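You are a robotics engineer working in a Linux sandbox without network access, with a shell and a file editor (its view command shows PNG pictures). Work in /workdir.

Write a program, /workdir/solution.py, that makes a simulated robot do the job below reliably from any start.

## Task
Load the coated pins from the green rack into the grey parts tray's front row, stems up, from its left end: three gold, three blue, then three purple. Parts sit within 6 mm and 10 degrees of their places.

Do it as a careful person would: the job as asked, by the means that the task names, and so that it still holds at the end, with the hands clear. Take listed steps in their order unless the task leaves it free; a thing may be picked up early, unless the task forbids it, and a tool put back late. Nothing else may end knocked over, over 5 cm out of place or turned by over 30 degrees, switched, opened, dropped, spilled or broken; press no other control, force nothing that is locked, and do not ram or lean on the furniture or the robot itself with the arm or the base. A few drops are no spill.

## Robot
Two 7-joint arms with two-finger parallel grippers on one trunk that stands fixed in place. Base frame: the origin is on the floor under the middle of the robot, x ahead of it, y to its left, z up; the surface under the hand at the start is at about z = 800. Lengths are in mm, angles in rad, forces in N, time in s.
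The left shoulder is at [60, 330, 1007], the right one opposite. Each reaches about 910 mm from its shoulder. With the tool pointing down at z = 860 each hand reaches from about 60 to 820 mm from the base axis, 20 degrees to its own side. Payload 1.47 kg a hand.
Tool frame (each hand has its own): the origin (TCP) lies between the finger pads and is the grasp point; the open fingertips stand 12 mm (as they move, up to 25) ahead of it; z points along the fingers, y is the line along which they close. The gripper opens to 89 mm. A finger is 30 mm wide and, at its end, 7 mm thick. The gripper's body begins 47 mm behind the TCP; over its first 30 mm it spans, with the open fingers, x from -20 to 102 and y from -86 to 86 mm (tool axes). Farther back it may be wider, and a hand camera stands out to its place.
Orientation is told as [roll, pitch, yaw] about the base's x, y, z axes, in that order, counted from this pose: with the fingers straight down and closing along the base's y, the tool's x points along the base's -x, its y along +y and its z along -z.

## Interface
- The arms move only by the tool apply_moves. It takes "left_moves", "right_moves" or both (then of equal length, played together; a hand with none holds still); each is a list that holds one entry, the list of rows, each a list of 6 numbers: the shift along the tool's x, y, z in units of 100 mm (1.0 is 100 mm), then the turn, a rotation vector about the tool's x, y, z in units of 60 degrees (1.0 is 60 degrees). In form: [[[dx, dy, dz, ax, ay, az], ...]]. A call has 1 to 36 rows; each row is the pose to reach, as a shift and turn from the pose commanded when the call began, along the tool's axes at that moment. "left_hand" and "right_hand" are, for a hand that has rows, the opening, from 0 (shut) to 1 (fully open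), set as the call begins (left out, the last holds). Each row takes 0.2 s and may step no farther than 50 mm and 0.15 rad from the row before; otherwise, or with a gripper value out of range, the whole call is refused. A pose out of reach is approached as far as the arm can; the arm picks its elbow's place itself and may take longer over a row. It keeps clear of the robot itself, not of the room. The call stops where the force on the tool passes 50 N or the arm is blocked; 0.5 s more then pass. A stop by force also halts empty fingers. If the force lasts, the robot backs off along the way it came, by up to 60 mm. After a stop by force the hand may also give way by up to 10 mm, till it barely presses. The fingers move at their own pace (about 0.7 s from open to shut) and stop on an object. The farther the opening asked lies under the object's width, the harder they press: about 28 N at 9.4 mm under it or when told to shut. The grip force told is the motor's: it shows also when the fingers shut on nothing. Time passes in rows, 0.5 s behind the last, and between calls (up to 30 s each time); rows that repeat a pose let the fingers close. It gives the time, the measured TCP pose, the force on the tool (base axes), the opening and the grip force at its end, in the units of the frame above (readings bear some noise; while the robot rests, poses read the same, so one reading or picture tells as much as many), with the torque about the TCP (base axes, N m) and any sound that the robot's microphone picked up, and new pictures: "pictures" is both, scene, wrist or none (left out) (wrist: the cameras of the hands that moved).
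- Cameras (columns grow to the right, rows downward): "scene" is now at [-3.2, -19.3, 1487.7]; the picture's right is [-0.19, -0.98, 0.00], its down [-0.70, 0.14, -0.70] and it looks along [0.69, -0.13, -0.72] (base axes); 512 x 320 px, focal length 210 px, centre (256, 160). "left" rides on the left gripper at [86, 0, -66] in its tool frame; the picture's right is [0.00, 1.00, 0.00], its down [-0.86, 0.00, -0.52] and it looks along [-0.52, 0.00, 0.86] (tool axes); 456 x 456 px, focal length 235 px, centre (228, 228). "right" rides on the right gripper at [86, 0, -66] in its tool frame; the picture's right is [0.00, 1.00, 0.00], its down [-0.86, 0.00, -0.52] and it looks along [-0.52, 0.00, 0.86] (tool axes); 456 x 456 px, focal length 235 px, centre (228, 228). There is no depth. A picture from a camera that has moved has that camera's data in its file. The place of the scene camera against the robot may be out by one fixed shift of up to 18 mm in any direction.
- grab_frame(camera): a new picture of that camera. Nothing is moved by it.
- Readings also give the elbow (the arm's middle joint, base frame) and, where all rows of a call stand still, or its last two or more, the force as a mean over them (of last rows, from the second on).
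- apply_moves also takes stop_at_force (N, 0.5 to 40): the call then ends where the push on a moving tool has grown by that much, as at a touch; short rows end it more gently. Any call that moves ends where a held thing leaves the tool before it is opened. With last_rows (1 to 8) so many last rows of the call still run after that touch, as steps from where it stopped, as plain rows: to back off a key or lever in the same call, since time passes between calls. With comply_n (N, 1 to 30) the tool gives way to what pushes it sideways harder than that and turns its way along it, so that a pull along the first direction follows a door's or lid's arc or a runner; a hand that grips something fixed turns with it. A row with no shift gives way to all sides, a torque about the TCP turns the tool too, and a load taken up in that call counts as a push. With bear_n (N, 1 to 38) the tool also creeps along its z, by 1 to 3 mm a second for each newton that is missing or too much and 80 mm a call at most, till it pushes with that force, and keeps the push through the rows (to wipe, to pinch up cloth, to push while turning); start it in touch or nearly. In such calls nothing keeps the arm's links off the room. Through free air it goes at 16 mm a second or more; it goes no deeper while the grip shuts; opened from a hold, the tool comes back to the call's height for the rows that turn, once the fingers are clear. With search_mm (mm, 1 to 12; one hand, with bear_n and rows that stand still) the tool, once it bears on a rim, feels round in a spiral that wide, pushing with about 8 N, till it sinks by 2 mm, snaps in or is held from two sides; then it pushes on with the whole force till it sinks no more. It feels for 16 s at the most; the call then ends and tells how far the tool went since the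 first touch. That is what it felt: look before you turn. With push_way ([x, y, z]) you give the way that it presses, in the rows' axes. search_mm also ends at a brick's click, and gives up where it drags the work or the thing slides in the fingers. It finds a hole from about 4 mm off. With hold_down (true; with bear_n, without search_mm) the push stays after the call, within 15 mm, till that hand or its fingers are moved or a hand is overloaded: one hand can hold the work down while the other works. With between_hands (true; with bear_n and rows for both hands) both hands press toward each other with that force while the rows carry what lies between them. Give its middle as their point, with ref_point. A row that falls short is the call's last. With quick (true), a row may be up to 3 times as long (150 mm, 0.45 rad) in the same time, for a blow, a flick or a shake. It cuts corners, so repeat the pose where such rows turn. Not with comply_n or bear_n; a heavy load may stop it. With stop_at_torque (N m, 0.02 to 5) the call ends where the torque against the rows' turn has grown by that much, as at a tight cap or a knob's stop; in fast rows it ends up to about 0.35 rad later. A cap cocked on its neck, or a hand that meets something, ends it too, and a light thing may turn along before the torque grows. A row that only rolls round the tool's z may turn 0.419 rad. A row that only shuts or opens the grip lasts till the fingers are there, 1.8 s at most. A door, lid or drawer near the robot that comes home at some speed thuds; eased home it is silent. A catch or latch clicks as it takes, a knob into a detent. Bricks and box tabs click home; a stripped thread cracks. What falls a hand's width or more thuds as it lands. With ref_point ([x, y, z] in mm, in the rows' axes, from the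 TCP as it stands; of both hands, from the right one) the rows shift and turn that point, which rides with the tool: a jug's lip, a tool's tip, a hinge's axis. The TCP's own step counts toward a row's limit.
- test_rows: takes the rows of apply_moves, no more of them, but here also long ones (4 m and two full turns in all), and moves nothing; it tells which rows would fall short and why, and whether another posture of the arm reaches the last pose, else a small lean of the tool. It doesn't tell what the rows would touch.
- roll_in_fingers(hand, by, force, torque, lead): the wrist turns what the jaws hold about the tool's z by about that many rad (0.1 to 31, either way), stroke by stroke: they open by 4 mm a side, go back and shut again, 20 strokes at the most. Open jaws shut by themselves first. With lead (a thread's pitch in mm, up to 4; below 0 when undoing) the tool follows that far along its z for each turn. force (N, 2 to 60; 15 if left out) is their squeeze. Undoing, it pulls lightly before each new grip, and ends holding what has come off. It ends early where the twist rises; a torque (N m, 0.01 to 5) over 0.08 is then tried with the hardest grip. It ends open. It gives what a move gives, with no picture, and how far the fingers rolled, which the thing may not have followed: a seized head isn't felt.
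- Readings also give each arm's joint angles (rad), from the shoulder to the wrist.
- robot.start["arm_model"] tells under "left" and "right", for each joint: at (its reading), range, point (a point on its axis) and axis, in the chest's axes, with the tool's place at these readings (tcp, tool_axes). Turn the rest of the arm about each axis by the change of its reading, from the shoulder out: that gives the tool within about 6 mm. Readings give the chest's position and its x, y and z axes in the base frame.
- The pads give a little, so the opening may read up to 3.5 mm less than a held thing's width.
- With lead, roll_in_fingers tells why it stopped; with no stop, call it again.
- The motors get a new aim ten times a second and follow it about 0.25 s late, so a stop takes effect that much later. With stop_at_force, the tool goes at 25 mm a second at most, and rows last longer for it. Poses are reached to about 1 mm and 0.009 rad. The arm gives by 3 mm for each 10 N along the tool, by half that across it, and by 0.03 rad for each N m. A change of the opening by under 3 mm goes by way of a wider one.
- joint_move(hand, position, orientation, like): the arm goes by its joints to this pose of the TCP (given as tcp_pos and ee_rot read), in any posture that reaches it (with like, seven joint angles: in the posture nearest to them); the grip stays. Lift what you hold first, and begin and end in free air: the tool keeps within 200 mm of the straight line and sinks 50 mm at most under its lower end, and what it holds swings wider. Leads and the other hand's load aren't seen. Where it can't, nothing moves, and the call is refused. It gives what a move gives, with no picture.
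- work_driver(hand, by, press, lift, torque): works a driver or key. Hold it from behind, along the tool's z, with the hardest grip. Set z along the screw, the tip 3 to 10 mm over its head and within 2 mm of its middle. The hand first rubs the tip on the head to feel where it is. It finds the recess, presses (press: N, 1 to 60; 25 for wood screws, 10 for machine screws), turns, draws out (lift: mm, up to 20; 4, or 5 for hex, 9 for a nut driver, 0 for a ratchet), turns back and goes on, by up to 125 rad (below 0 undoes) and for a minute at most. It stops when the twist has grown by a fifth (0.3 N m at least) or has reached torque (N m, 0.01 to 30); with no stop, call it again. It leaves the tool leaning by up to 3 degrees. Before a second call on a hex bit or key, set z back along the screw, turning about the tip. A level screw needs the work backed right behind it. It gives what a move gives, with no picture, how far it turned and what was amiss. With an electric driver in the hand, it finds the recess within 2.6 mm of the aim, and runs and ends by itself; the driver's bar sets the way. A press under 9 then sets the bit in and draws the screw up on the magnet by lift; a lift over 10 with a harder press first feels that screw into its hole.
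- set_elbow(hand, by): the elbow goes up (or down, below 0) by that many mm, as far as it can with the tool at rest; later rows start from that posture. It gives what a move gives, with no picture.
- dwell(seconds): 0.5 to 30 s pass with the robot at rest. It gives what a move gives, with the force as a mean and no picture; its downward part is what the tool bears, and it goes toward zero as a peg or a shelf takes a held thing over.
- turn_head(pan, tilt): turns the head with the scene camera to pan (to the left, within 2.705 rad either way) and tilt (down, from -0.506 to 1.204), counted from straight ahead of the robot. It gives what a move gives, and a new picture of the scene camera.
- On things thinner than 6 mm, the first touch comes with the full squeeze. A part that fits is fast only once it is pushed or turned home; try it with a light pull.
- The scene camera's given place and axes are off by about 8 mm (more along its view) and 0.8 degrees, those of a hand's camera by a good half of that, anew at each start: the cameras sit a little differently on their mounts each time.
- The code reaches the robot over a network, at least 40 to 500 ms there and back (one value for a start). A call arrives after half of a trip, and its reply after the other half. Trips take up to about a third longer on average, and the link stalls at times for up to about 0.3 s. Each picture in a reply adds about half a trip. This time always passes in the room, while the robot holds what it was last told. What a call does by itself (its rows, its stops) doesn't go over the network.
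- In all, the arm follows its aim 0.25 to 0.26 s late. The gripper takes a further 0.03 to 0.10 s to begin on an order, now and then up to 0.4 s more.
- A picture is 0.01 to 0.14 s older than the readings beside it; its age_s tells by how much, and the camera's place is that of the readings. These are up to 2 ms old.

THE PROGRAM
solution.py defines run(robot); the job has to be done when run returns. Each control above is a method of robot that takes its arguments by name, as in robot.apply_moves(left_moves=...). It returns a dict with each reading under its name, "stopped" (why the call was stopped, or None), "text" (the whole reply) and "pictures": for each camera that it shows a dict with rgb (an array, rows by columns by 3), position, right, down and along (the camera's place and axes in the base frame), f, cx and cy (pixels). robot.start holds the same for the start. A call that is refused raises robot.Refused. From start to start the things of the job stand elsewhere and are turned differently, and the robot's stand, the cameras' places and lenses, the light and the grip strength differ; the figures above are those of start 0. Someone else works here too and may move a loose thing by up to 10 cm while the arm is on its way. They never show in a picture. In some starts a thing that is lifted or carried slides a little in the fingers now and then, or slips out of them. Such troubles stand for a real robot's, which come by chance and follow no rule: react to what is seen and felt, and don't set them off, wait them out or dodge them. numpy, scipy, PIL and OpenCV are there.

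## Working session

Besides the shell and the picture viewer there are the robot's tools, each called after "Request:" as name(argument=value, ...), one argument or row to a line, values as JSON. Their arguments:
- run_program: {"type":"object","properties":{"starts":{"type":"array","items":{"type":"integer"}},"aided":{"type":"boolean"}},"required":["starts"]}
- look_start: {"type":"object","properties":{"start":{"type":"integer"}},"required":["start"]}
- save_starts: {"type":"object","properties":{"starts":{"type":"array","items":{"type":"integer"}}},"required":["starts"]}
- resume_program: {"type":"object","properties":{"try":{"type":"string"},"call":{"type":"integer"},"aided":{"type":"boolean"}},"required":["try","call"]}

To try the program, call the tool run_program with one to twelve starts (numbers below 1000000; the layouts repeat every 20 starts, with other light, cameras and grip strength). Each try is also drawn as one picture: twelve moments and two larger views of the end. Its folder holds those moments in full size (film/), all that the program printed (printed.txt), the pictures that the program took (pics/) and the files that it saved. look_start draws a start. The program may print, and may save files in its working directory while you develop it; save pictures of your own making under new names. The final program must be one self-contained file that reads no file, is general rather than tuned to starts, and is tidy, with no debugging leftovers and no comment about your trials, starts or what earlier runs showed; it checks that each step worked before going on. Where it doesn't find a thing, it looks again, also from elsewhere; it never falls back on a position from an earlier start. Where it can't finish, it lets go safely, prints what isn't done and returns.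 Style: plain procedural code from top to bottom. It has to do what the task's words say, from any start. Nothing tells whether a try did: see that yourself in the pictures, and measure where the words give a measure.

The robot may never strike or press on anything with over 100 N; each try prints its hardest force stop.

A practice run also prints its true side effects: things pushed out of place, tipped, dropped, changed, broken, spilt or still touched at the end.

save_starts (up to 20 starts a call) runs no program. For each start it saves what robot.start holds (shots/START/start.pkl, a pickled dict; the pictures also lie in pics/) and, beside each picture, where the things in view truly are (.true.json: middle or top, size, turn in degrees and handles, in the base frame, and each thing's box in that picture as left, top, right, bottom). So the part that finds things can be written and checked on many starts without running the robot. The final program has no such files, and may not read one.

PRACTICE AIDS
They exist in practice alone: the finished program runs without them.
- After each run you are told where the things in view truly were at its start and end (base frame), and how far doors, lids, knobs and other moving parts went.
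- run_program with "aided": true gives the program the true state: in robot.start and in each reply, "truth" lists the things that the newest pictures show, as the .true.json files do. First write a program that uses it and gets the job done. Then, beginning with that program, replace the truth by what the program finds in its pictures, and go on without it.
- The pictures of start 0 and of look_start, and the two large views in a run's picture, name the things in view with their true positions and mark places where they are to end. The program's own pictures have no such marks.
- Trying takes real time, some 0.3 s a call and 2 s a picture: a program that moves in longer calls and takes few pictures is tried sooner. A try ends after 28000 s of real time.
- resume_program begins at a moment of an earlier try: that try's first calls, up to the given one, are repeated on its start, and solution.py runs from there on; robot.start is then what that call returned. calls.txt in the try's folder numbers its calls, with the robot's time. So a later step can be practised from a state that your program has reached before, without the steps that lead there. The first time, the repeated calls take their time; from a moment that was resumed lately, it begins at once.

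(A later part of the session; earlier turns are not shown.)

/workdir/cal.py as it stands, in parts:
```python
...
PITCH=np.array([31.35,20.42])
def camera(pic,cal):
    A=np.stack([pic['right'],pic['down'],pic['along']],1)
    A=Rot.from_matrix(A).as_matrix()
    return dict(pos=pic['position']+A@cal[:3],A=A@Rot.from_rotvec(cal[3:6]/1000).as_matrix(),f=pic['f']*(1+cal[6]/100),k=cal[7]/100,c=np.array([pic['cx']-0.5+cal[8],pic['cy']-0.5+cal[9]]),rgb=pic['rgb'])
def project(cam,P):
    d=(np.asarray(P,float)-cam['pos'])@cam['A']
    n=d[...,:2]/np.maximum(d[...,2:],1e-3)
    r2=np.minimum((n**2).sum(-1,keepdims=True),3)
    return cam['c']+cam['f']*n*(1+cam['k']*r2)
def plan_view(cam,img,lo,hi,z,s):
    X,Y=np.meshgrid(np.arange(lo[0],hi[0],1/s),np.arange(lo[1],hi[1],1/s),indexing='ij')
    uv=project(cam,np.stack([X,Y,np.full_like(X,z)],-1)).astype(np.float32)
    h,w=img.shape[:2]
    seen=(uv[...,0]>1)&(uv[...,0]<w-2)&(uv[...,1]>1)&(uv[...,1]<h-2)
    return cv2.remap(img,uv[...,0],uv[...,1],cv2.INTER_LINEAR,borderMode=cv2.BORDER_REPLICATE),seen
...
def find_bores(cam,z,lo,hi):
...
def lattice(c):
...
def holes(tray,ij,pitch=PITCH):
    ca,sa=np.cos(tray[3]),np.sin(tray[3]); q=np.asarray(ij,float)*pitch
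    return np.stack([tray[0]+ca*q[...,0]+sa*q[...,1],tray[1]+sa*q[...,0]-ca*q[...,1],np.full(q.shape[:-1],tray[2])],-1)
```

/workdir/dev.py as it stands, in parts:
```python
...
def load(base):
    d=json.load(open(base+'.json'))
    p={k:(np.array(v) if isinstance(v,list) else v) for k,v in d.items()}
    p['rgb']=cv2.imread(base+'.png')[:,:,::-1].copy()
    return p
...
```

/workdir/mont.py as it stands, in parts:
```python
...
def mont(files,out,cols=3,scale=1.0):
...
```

```bash
cd /workdir; ls; echo; cat cal.py; echo ------; cat mot.py
```

```text
cal.py
cal0.pkl
cal1.pkl
cal2.pkl
cal3.pkl
cal4.pkl
cal6.pkl
dev.py
kin.py
lib0.py
m.png
m2.png
m_scene.png
mont.py
mot.py
pics
runs
shots
solution.py
start0
t_cal.py
tab.py

import numpy as np, cv2
from scipy.spatial.transform import Rotation as Rot
from scipy.optimize import least_squares
from scipy import ndimage
PITCH=np.array([31.35,20.42])
def camera(pic,cal):
    A=np.stack([pic['right'],pic['down'],pic['along']],1)
    A=Rot.from_matrix(A).as_matrix()
    return dict(pos=pic['position']+A@cal[:3],A=A@Rot.from_rotvec(cal[3:6]/1000).as_matrix(),f=pic['f']*(1+cal[6]/100),k=cal[7]/100,c=np.array([pic['cx']-0.5+cal[8],pic['cy']-0.5+cal[9]]),rgb=pic['rgb'])
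def project(cam,P):
    d=(np.asarray(P,float)-cam['pos'])@cam['A']
    n=d[...,:2]/np.maximum(d[...,2:],1e-3)
    r2=np.minimum((n**2).sum(-1,keepdims=True),3)
    return cam['c']+cam['f']*n*(1+cam['k']*r2)
def plan_view(cam,img,lo,hi,z,s):
    X,Y=np.meshgrid(np.arange(lo[0],hi[0],1/s),np.arange(lo[1],hi[1],1/s),indexing='ij')
    uv=project(cam,np.stack([X,Y,np.full_like(X,z)],-1)).astype(np.float32)
    h,w=img.shape[:2]
    seen=(uv[...,0]>1)&(uv[...,0]<w-2)&(uv[...,1]>1)&(uv[...,1]<h-2)
    return cv2.remap(img,uv[...,0],uv[...,1],cv2.INTER_LINEAR,borderMode=cv2.BORDER_REPLICATE),seen
def sample(img,uv):
    return ndimage.map_coordinates(img,[uv[...,1],uv[...,0]],order=1,mode='nearest')
def find_bores(cam,z,lo,hi):
    g=np.log(cv2.cvtColor(cam['rgb'],cv2.COLOR_RGB2GRAY).astype(np.float32)+25)
    s=1.0
    v,seen=plan_view(cam,g,lo,hi,z,s)
    r=np.hypot(*np.mgrid[-11:12,-11:12])
    disc=(r<5.5).astype(np.float32); ring=((r>8)&(r<10.6)).astype(np.float32)
    resp=cv2.filter2D(v,-1,ring/ring.sum()-disc/disc.sum())
    resp[cv2.erode(seen.astype(np.uint8),np.ones((17,17)))==0]=0
    pk=np.argwhere((resp==ndimage.maximum_filter(resp,13))&(resp>0.15))
    c=np.array(lo)+pk/s
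    ang=np.arange(24)*np.pi/12; d=np.stack([np.cos(ang),np.sin(ang)],1)
    rad=np.arange(3.5,9.6,0.25)
    for it in range(3):
        P=c[:,None,None,:]+d[None,:,None,:]*rad[None,None,:,None]
        prof=sample(g,project(cam,np.concatenate([P,np.full(P.shape[:-1]+(1,),z)],-1)))
        gr=ndimage.gaussian_filter1d(prof,1.5,axis=2,order=1)*4
        w=np.clip(gr,0,None)**3*np.exp(-0.5*((rad-6.5)/(2.0 if it==0 else 1.2))**2)
        e=(w*rad).sum(2)/(w.sum(2)+1e-12)
        M=np.c_[d,np.ones(24)]
        fit=e@np.linalg.pinv(M).T
        res=e-fit@M.T
        c=c+fit[:,:2]
    strength=np.percentile(gr.max(2),10,axis=1)
    rms=res.std(1)
    view=cam['pos']-np.c_[c,np.full(len(c),z)]
    slant=np.degrees(np.arctan2(np.hypot(view[:,0],view[:,1]),view[:,2]))
    ok=(rms<0.45)&(fit[:,2]>5.3)&(fit[:,2]<7.8)&(strength>0.04)&(slant<45)
    return c[ok],dict(rms=rms[ok],r=fit[ok,2],slant=slant[ok],strength=strength[ok])
def lattice(c):
    from scipy.spatial import cKDTree
    best=None
    if len(c)<8: return None
    D=c[None]-c[:,None]; L=np.hypot(D[...,0],D[...,1])
    near=D[(L>17)&(L<24)]
    if not len(near): return None
    a=np.angle(np.sum((near[:,0]+1j*near[:,1])**2))/2
    col=np.array([np.cos(a),np.sin(a)])*(-1 if np.sin(a)>0 else 1)
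    k=np.median(np.hypot(*near.T))/PITCH[1]
    B=np.array([[-col[1],col[0]],col])*PITCH[:,None]*k
    for seed in np.argsort(-((L>17)&(L<36)).sum(1))[:5]:
        ij=(c-c[seed])@np.linalg.inv(B)
        for reach in (2,3,5,8,14):
            n=np.round(ij); ok=(np.abs((ij-n)*PITCH).max(1)<2.5)&(np.abs(n).max(1)<=reach)
            if ok.sum()<6 or min(np.ptp(n[ok],axis=0))<1: break
            X=np.c_[c,np.ones(len(c))]
            ij=X@np.linalg.lstsq(X[ok],n[ok],rcond=None)[0]
        else:
            if best is None or ok.sum()>best[0].sum(): best=ok,n
    if best is None: return None
    ok,n=best
    return c[ok],n[ok].astype(int),ok
def holes(tray,ij,pitch=PITCH):
    ca,sa=np.cos(tray[3]),np.sin(tray[3]); q=np.asarray(ij,float)*pitch
    return np.stack([tray[0]+ca*q[...,0]+sa*q[...,1],tray[1]+sa*q[...,0]-ca*q[...,1],np.full(q.shape[:-1],tray[2])],-1)
------
import pickle
SIDE={'left':1,'right':-1}
DOWN=np.diag([-1.,1.,-1.])
UP=np.array([0,0,1.])
LOG=[]
def say(*a):
    open('out.txt','a').write(' '.join(str(np.round(x,1).tolist()) if isinstance(x,np.ndarray) else str(x) for x in a)+'\n')
def axes(yaw,lean):
    return Rot.from_euler('yz',[lean,yaw],degrees=True).as_matrix()@DOWN
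def measured(job,hand):
    r=job['reply']
    return np.array(r[hand+'_tcp_pos']),Rot.from_euler('xyz',r[hand+'_ee_rot']).as_matrix()@DOWN
def angles(hand,R):
    yaw=np.degrees(np.arctan2(-R[0,1],R[1,1])); mid=150*SIDE[hand]
    return np.array([(yaw-mid+180)%360-180+mid,np.degrees(np.arctan2(R[2,0],-R[2,2]))])
def move(job,hand,stops,opening=None,look=False,step=35,rest=1,tag='',**opt):
    p0,R0=job['aim'][hand]; p,a=p0,angles(hand,R0); path=[]
    for q,b in stops:
        q=np.array(q,float); b=np.array(b,float)
        n=max(1,int(np.ceil(max(np.linalg.norm(q-p)/step,np.linalg.norm(b-a)/7.5))))
        path+=[(p+(q-p)*k/n,axes(*(a+(b-a)*k/n))) for k in range(1,n+1)]; p,a=q,b
    path+=[path[-1]]*rest
    if opening is not None: opt[hand+'_hand']=opening/89
    while path:
        part,path=path[:36],path[36:]
        p0,R0=job['aim'][hand]
        rows=[list(R0.T@(p-p0)/100)+list(Rot.from_matrix(R0.T@R).as_rotvec()*3/np.pi) for p,R in part]
        r=job['reply']=job['robot'].apply_moves(**{hand+'_moves':[rows]},pictures='wrist' if look and not path else 'none',**opt)
        r['tag']=tag; LOG.append(r)
        short=[v for k,v in r.items() if 'out of reach' in k]
        pm,Rm=measured(job,hand); p,R=part[-1]
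        say(len(LOG),tag,hand[0],p,'err',pm-p,Rot.from_matrix(Rm@R.T).as_rotvec()*1000,'F',r[hand+'_wrist_force'],'op',r[hand+'_opening'],r[hand+'_gripper_force'],'el',r[hand+'_elbow'],r['stopped'] or '',short or '',[(k,v) for k,v in r.items() if 'sound' in k or 'hear' in k] or '')
        if r['stopped'] or short:
            job['aim'][hand]=pm,Rm
            return False
        job['aim'][hand]=p+0.25*(pm-p),Rot.from_rotvec(0.1*Rot.from_matrix(Rm@R.T).as_rotvec()).as_matrix()@R
    return True
```

```bash
cd /workdir; wc -l solution.py; sed -n '/^def run/,$p' solution.py; cat dev.py mont.py; ls runs
```

```text
168 solution.py
def run(robot):
    job=dict(robot=robot,reply=robot.start)
    job['aim']={h:measured(job,h) for h in SIDE}
    try: body(job,robot)
    finally: pickle.dump([robot.start]+LOG,open('log.pkl','wb'))
def body(job,robot):
    T=robot.start['truth']
    c=np.min([t['centre'] for t in T if t['name']=='coated pin'],0)
    dx,dy=c[0]-544,c[1]+13
    h='left' if dy>100 else 'right'; o='right' if dy>100 else 'left'; s=SIDE[h]
    lean=15 if h=='left' else (30 if dx else 15)
    move(job,o,[([300,-330*s,1120],(0,0))])
    P=lambda x,y,z:np.array([x+dx,y+dy,z])
    move(job,h,[([450,dy-120,1050],(180*s,30))],look=True,tag='over')
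    y0=-160 if h=='left' else -200
    move(job,h,[(P(560,y0,950),(180*s,30))],look=True,tag='cal',opening=20)
    move(job,h,[(P(560,y0,930),(180*s,0))],look=True,tag='cal')
    move(job,h,[(P(560,y0,930),(90*s,20))],look=True,tag='cal')
    move(job,h,[(P(560,y0,930),(40*s,0))],look=True,tag='cal')
    move(job,h,[(P(580,4,960),(180*s,30))],look=True,tag='rack')
    tray=np.array([531.2+dx,-141.6+dy,838,np.radians(1)])
    order=[(544,21),(612,21),(680,21),(544,-13),(578,21),(646,21),(578,-13),(612,-13),(646,-13)]
    G=np.array([-4. if h=='left' else 3.5,0,16]); gh=34 if lean<20 else 37
    def tcp(foot,a): return np.array(foot)+gh*UP-axes(*a)@G
    def held():
        p,R=measured(job,h)
        t=[t for t in job['reply'].get('truth',[]) if t['name']=='coated pin']
        if t:
            t=min(t,key=lambda t:np.linalg.norm(t['centre']-p-R@G))
            say('     pin',t['centre'],t['tilt'],'off',np.array(t['centre'])-(p+R@G-(gh-32.5)*UP))
    for k,(x,y) in enumerate(order):
        a=(180*s,lean); b=(90*s,lean); f=P(x,y,808)
        move(job,h,[(tcp(f+55*UP,a),a)],look=True,opening=20,tag='hover')
        held()
        move(job,h,[(tcp(f,a),a)],stop_at_force=6,tag='down',look=True)
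        move(job,h,[(tcp(f,a),a)],opening=0,tag='grip',look=True)
        held()
        move(job,h,[(tcp(f+22*UP,a),a)],step=8,tag='draw',rest=0)
        g=holes(tray,[0,k],np.array([31.75,20.32])); g[2]=823
        ok=move(job,h,[(tcp(f+78*UP,a),a),(tcp(g+82*UP,b),b),(tcp(g+35*UP,b),b)],look=True,tag='carry')
        held()
        if not ok or job['reply'][h+'_opening']<5:
            say('LOST'); 
            p,R=measured(job,h)
            move(job,h,[([p[0]-30,p[1],1000],(180*s,30))],look=True,tag='lost',opening=20)
            say([t for t in job['reply']['truth'] if t['name']=='coated pin'])
            continue
        move(job,h,[(tcp(g-1.5*UP,b),b)],stop_at_force=6,step=4,tag='insert',look=True)
        held()
        p=job['aim'][h][0]
        move(job,h,[(p,b)],opening=20,tag='release')
        move(job,h,[(p+70*UP,b)],look=True,tag='up')
        held()
    move(job,h,[(P(540,-200,1000),(180*s,30))],look=True,tag='end')

import numpy as np, cv2, json, pickle
from mont import mont
def load(base):
    d=json.load(open(base+'.json'))
    p={k:(np.array(v) if isinstance(v,list) else v) for k,v in d.items()}
    p['rgb']=cv2.imread(base+'.png')[:,:,::-1].copy()
    return p
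def proj(p,P):
    d=np.asarray(P,float)-p['position']
    z=d@p['along']
    return np.stack([p['cx']+p['f']*(d@p['right'])/z,p['cy']+p['f']*(d@p['down'])/z],-1)
def rect(p,x0,x1,y0,y1,z,s=3):
    xs=np.arange(x1,x0,-1/s); ys=np.arange(y1,y0,-1/s)
    X,Y=np.meshgrid(xs,ys,indexing='ij')
    uv=proj(p,np.stack([X,Y,np.full_like(X,z)],-1)).astype(np.float32)-0.5
    return cv2.remap(p['rgb'],uv[...,0],uv[...,1],cv2.INTER_CUBIC)
import sys,numpy as np,cv2
def mont(files,out,cols=3,scale=1.0):
    ims=[cv2.imread(f) if isinstance(f,str) else f for f in files]
    ims=[cv2.resize(i,None,fx=scale,fy=scale,interpolation=cv2.INTER_CUBIC) for i in ims]
    h=max(i.shape[0] for i in ims); w=max(i.shape[1] for i in ims)
    rows=(len(ims)+cols-1)//cols
    M=np.zeros((rows*h,cols*w,3),np.uint8)
    for k,i in enumerate(ims):
        M[k//cols*h:k//cols*h+i.shape[0],k%cols*w:k%cols*w+i.shape[1]]=i
        if isinstance(files[k],str): cv2.putText(M,files[k].split('/')[-1],(k%cols*w+4,k//cols*h+14),0,0.45,(0,255,255),1)
    cv2.imwrite(out,M)
if __name__=='__main__':
    mont(sys.argv[4:],sys.argv[1],int(sys.argv[2]),float(sys.argv[3]))
002_start1
003_start0
004_start1
005_start0
005_start1
005_start2
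005_start3
005_start4
005_start6
006_start0
006_start3
007_start1
007_start10
007_start11
007_start2
007_start4
007_start5
007_start6
007_start7
007_start8
007_start9
```

```bash
cd /workdir; ls runs/007_start1/pics | head -20; ls runs/007_start1; python3 - <<'E'
import pickle,numpy as np
L=pickle.load(open('runs/007_start1/log.pkl','rb'))
print(len(L)); print([ (i,r.get('tag'),list(r['pictures'])) for i,r in enumerate(L[:16])])
print(L[2]['text'][:1500])
print([k for k in L[2]])
print(L[2]['truth'][:3])
from mont import mont
ims=[r['pictures']['left']['rgb'][:,:,::-1].copy() for r in L[1:16] if 'left' in r['pictures']]
mont(ims[:12],'m.png',4,1.0)
E
```

```text
000_left.json
000_left.png
000_right.json
000_right.png
000_scene.json
000_scene.png
002_left.json
002_left.png
004_left.json
004_left.png
005_left.json
005_left.png
006_left.json
006_left.png
008_left.json
008_left.png
009_left.json
009_left.png
011_left.json
011_left.png
calls.txt
film
film.png
log.pkl
out.txt
pics
printed.txt
solution.py
81
[(0, None, ['scene', 'right', 'left']), (1, '', []), (2, 'over', ['left']), (3, 'cal', ['left']), (4, 'cal', ['left']), (5, 'cal', ['left']), (6, 'cal', ['left']), (7, 'rack', ['left']), (8, 'hover', ['left']), (9, 'down', ['left']), (10, 'grip', ['left']), (11, 'draw', []), (12, 'carry', ['left']), (13, 'insert', ['left']), (14, 'release', []), (15, 'up', ['left'])]
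time_s: 8.3
left_tcp_pos: [450.4, 30.2, 1049.4]
left_ee_rot: [0.0, 0.52, -3.141]
left_wrist_force: [0.8, 0.6, -0.3]
left_moment: [0.01, 0.01, -0.01]
left_opening: 89.0
left_gripper_force: 0.2
left_joint angles: [0.654, -0.229, 0.119, 2.194, -0.449, 0.841, 1.021]
left_elbow: [43.4, 335.9, 1303.9]
right_tcp_pos: [299.9, -331.4, 1120.5]
right_ee_rot: [0.0, 0.0, 0.0]
right_wrist_force: [0.6, 0.7, -0.2]
right_moment: [-0.02, 0.04, 0.0]
right_opening: 88.9
right_gripper_force: 0.0
right_joint angles: [0.745, -0.888, -0.387, 2.222, -0.304, 1.763, -2.707]
right_elbow: [-72.2, -475.4, 1230.8]
left joints allow a turn about the tool's z of: [4.189, -2.094]
chest position: [-0.1, 0.1, 1007.0]
chest axes: [[1.0, 0.0, 0.0], [0.0, 1.0, 0.0], [0.0, 0.0, 1.0]]
head pan, tilt: [0.0, 0.803]
['stopped', 'text', 'time_s', 'left_tcp_pos', 'left_ee_rot', 'left_wrist_force', 'left_moment', 'left_opening', 'left_gripper_force', 'left_joint angles', 'left_elbow', 'right_tcp_pos', 'right_ee_rot', 'right_wrist_force', 'right_moment', 'right_opening', 'right_gripper_force', 'right_joint angles', 'right_elbow', "left joints allow a turn about the tool's z of", 'chest position', 'chest axes', 'head pan, tilt', 'truth', 'pictures', 'tag']
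[{'name': 'coated pin', 'centre': [612.0, 171.0, 840.0], 'size': [12.0, 12.0, 65.0], 'yaw': -90.0, 'tilt': 0, 'foot_top_z': [808.0, 873.0]}, {'name': 'coated pin', 'centre': [544.0, 171.0, 840.0], 'size': [12.0, 12.0, 65.0], 'yaw': -90.0, 'tilt': 0, 'foot_top_z': [808.0, 873.0]}, {'name': 'coated pin', 'centre': [680.0, 171.0, 840.0], 'size': [12.0, 12.0, 65.0], 'yaw': -90.0, 'tilt': 0, 'foot_top_z': [808.0, 873.0]}]
```

View /workdir/m.png

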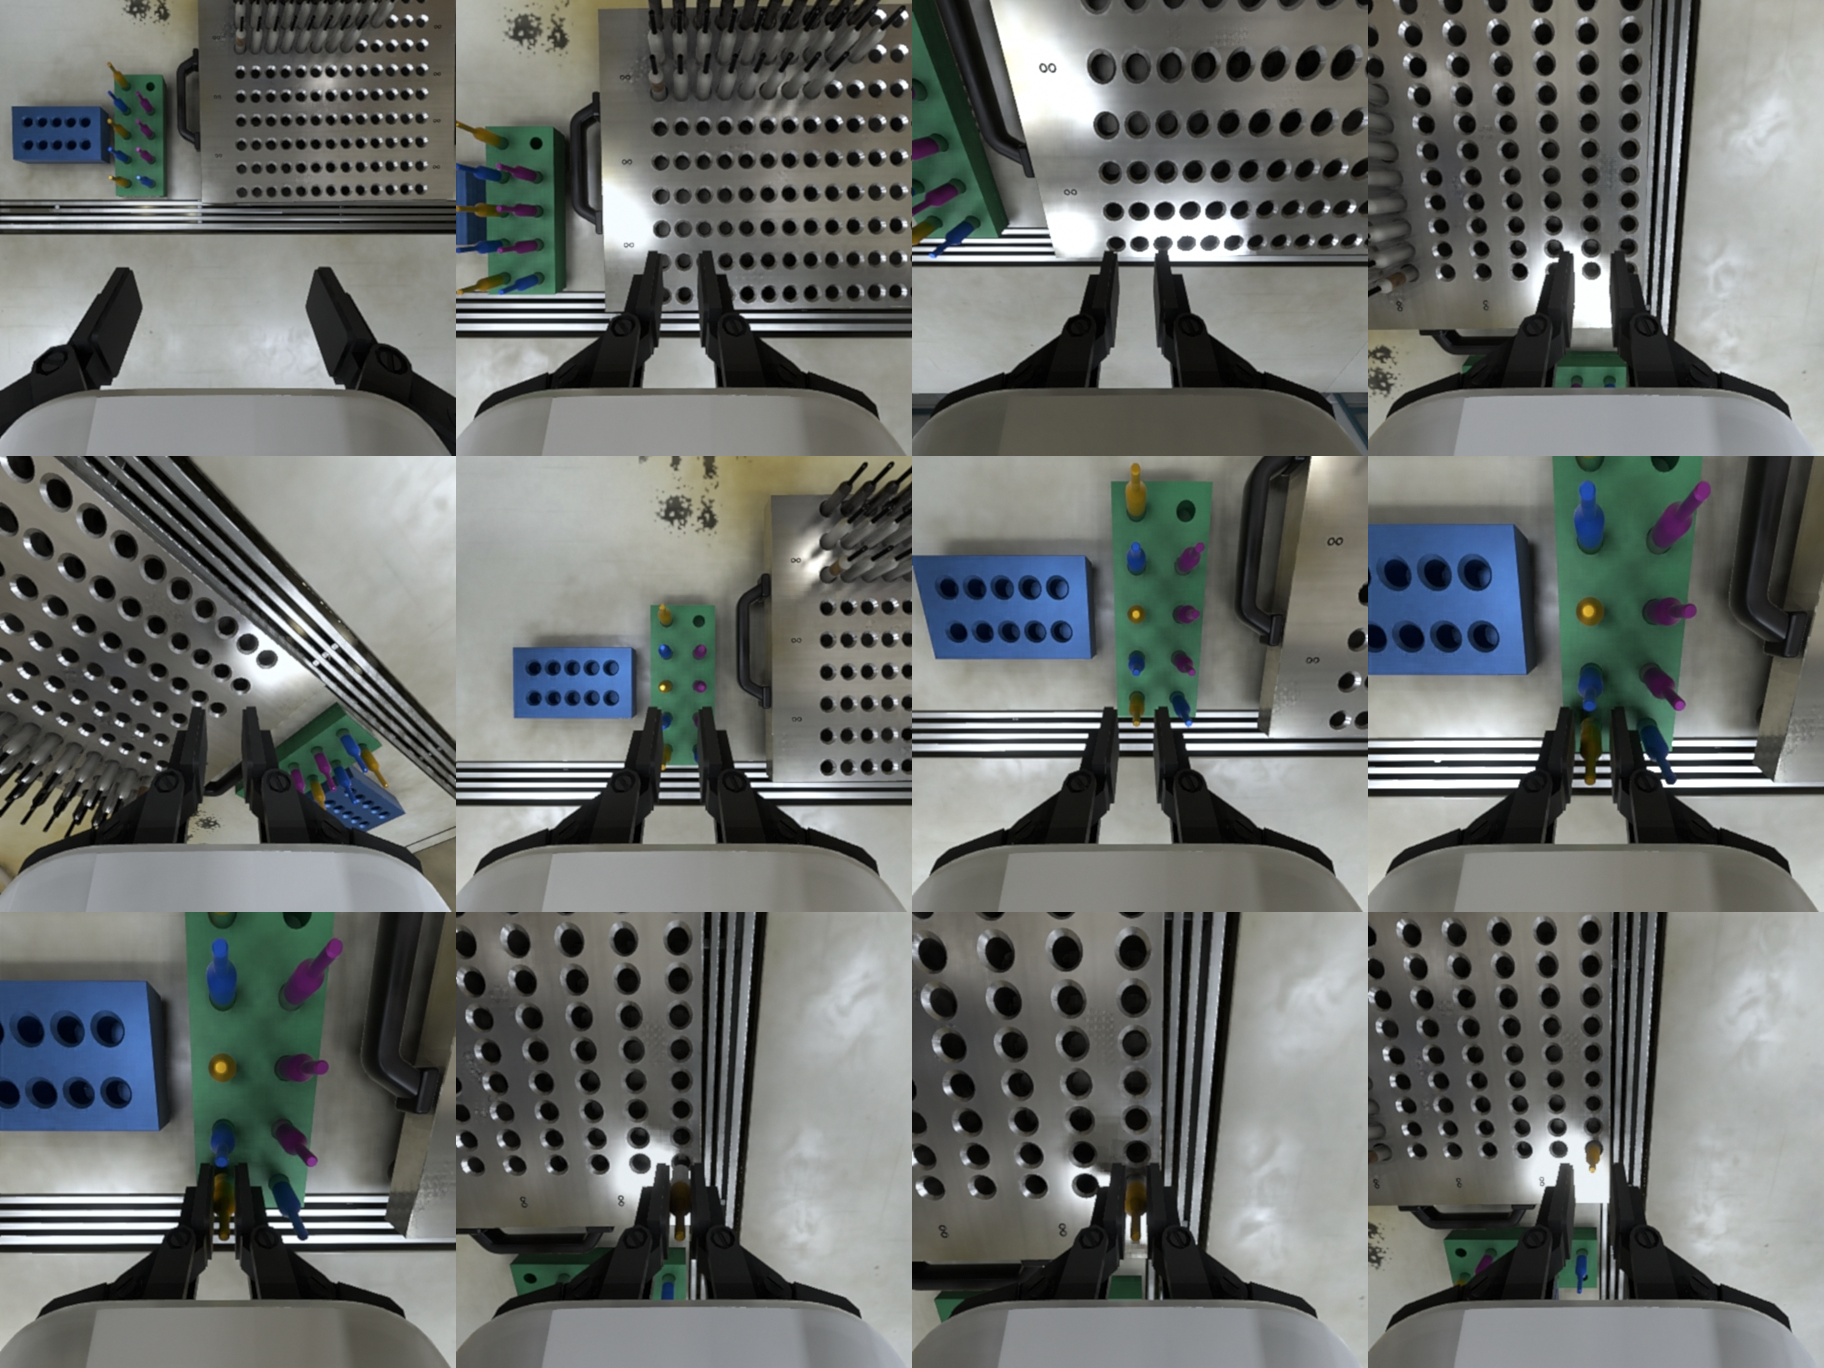

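View /workdir/start0/pics/000_scene.png

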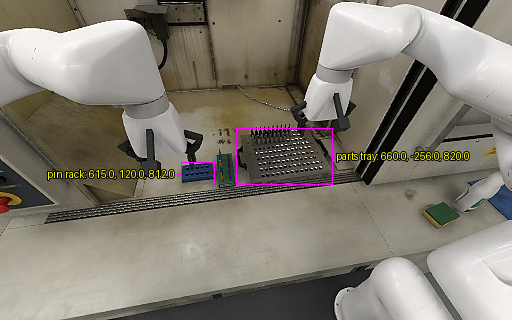

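```bash
cd /workdir; sed -i 's/PITCH=np.array(\[31.35,20.42\])/PITCH=np.array([31.75,20.32])/' cal.py; cat t_cal.py; cat > t_cal2.py <<'E'
import pickle,sys,glob
from cal import *
def hand_of(L): return 'left' if 'left' in L[2]['pictures'] else 'right'
for d in sorted(glob.glob('runs/00[67]_*')):
    L=pickle.load(open(d+'/log.pkl','rb')); h=hand_of(L)
    T=[t for t in L[0]['truth'] if t['name']=='coated pin']; c=np.min([t['centre'] for t in T],0); dx,dy=c[0]-544,c[1]+13
    tray=np.array([531.2+dx,-141.6+dy,838,np.radians(1)]); t0=tray.copy()
    pics=[r['pictures'][h] for r in L[2:7]]
    cal=np.zeros(10)
    for it in range(4):
        obs=[]
        for p in pics:
            cam=camera(p,cal)
            c,info=find_bores(cam,tray[2],tray[:2]+[-40,-290],tray[:2]+[200,40])
            lt=lattice(c)
            if lt is None: continue
            c,n,ok=lt
            ca,sa=np.cos(tray[3]),np.sin(tray[3])
            q=(c-tray[:2])@np.array([[ca,sa],[sa,-ca]])/PITCH
            n=n+np.round(np.median(q-n,0))
            obs.append((p,n,project(cam,np.c_[c,np.full(len(c),tray[2])])))
        def res(v):
            k=np.r_[v[:6],0,0,0,0]
            return np.concatenate([(project(camera(p,k),holes(v[6:],n))-uv).ravel() for p,n,uv in obs]+[v[:3]/10,v[3:6]/10])
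        s=least_squares(res,np.r_[cal[:6],tray],loss='soft_l1',f_scale=0.4,x_scale=[1]*9+[0.003])
        cal=np.r_[s.x[:6],0,0,0,0]; tray=s.x[6:]
    print(d,h,[len(o[1]) for o in obs],cal[:6].round(1),(tray-t0)[:3].round(2),round(np.degrees(tray[3]),2),s.fun.std().round(2))
    pickle.dump((cal,tray),open(d+'/cal.pkl','wb'))
E
python3 t_cal2.py
```

```text
from dev import *
from cal import *
import glob,sys
np.set_printoptions(precision=2,suppress=True,linewidth=200)
OFF={0:(0,0),1:(0,150),2:(50,50),3:(50,150),4:(0,0),6:(50,50)}
for s in OFF:
    dx,dy=OFF[s]; h='left' if dy>100 else 'right'
    pics=[load(f[:-4]) for f in sorted(glob.glob(f'runs/005_start{s}/pics/*{h}.png'))[1:]]
    cal=np.zeros(10); tray=np.array([534+dx,-141+dy,833,0.016])
    for it in range(3):
        obs=[]
        for p in pics:
            cam=camera(p,cal)
            c,info=find_bores(cam,tray[2],(480+dx,-440+dy),(760+dx,-80+dy))
            l=lattice(c)
            if l is None: continue
            c,n,ok=l
            ij=(c-tray[:2])@np.array([[np.cos(tray[3]),np.sin(tray[3])],[np.sin(tray[3]),-np.cos(tray[3])]]).T/PITCH
            w=np.argsort(info['slant'][ok])[:5]
            n=n+np.round(np.median((ij-n)[w],0)).astype(int)
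            obs.append((p,n,project(cam,np.c_[c,np.full(len(c),tray[2])]),info['r'][ok].mean()))
        def res(x,free):
            c=np.zeros(10); c[free]=x[6:]
            return np.concatenate([(project(camera(p,c),holes(x[:4],n,x[4:6]))-uv).ravel() for p,n,uv,_ in obs])
        for free in ([list(range(8))] if it<2 else [list(range(6)),list(range(7)),list(range(10)),list(range(8))]):
            r=least_squares(res,np.r_[tray,PITCH,cal[free]],args=(free,),loss='soft_l1',f_scale=0.5,x_scale='jac')
            if it==2: print(s,len(obs),len(r.fun)//2,'rms',r.fun.std().round(3),r.x[:3]-[dx,dy,0],np.degrees(r.x[3]).round(2),r.x[4:6],r.x[6:])
        tray=r.x[:4]; cal[:8]=r.x[6:]
    print('   ',[ (len(n),round(rr,1),(project(camera(p,cal),holes(tray,n,r.x[4:6]))-uv).mean(0).round(1).tolist()) for p,n,uv,rr in obs][:8])
    pickle.dump((cal,tray),open(f'cal{s}.pkl','wb'))
runs/006_start0 right [76, 74, 45, 38, 25] [ 2.2  1.9  7.6 -0.1 10.7  3.5] [-1.65 -0.63  0.35] 1.04 0.43
runs/006_start3 left [69, 61, 35, 57, 30] [ 3.8 -1.5  7.9  2.9  5.6 -7.7] [-1.09  0.31 -0.54] 0.93 0.39
runs/007_start1 left [79, 70, 38, 56, 36] [  1.9   1.5 -13.   -6.7   2.1   5.3] [-0.25 -0.1  -1.48] 0.8 0.38
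runs/007_start10 right [71, 74, 49, 41, 30] [  1.5   5.1 -10.8   4.7   1.3   0.2] [0.04 0.8  0.4 ] 1.02 0.39
runs/007_start11 left [71, 62, 33, 56, 33] [ 5.6 -1.5  1.2 -4.4  0.7  7. ] [-0.23  0.57 -0.68] 0.86 0.36
runs/007_start2 right [69, 74, 42, 38, 27] [-3.2  6.  -1.4 -7.6  1.9 -0.4] [-1.55  0.57  0.45] 0.97 0.41
runs/007_start4 right [77, 75, 40, 38, 26] [-1.7  1.5 -3.1 -1.   7.5 -1.3] [-1.21  0.68  0.59] 1.07 0.37
runs/007_start5 left [77, 61, 36, 56, 34] [-0.4  2.3 -2.5  4.4  0.7  1.2] [-0.34  0.01  0.2 ] 0.76 0.39
runs/007_start6 right [71, 74, 40, 41, 29] [ 2.6  2.9 -1.7 -9.9  3.9 -6.8] [-0.38  0.91  0.31] 1.22 0.4
runs/007_start7 left [67, 59, 31, 54, 32] [-1.9  0.9 12.2  4.2 -1.5 -7. ] [-0.31  0.02 -0.59] 1.21 0.42
runs/007_start8 right [76, 70, 36, 37, 27] [  2.1   3.5  -0.3   3.1 -14.2  13.3] [ 6.25 -4.52  2.21] 0.4 3.98
runs/007_start9 left [76, 62, 35, 58, 34] [-3.  -0.5  1.8  5.6 -2.5  6.9] [-0.04  0.22 -0.21] 1.04 0.4
```

```bash
cd /workdir; cat > t_z.py <<'E'
import pickle,sys,glob
from cal import *
from mont import mont
def hand_of(L): return 'left' if 'left' in L[2]['pictures'] else 'right'
ims=[]
for d in ['runs/006_start0','runs/007_start2','runs/007_start4','runs/007_start1']:
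    L=pickle.load(open(d+'/log.pkl','rb')); h=hand_of(L)
    cal,tray=pickle.load(open(d+'/cal.pkl','rb'))
    for i in (3,5,12):
        cam=camera(L[i]['pictures'][h],cal)
        lo=tray[:2]+[-15,-75]; hi=tray[:2]+[80,15]; s=5
        v,_=plan_view(cam,cam['rgb'],lo,hi,tray[2],s); v=v[:,:,::-1].copy()
        for a in range(3):
            for b in range(4):
                q=(holes(tray,[a,b])[:2]-lo)*s
                cv2.circle(v,(int(q[1]*16),int(q[0]*16)),int(6.5*s*16),(0,0,255),1,cv2.LINE_AA,4)
        ims.append(v[::-1,::-1].copy())
mont(ims,'m.png',3,1.0)
E
python3 t_z.py
```

```text
(no output)
```

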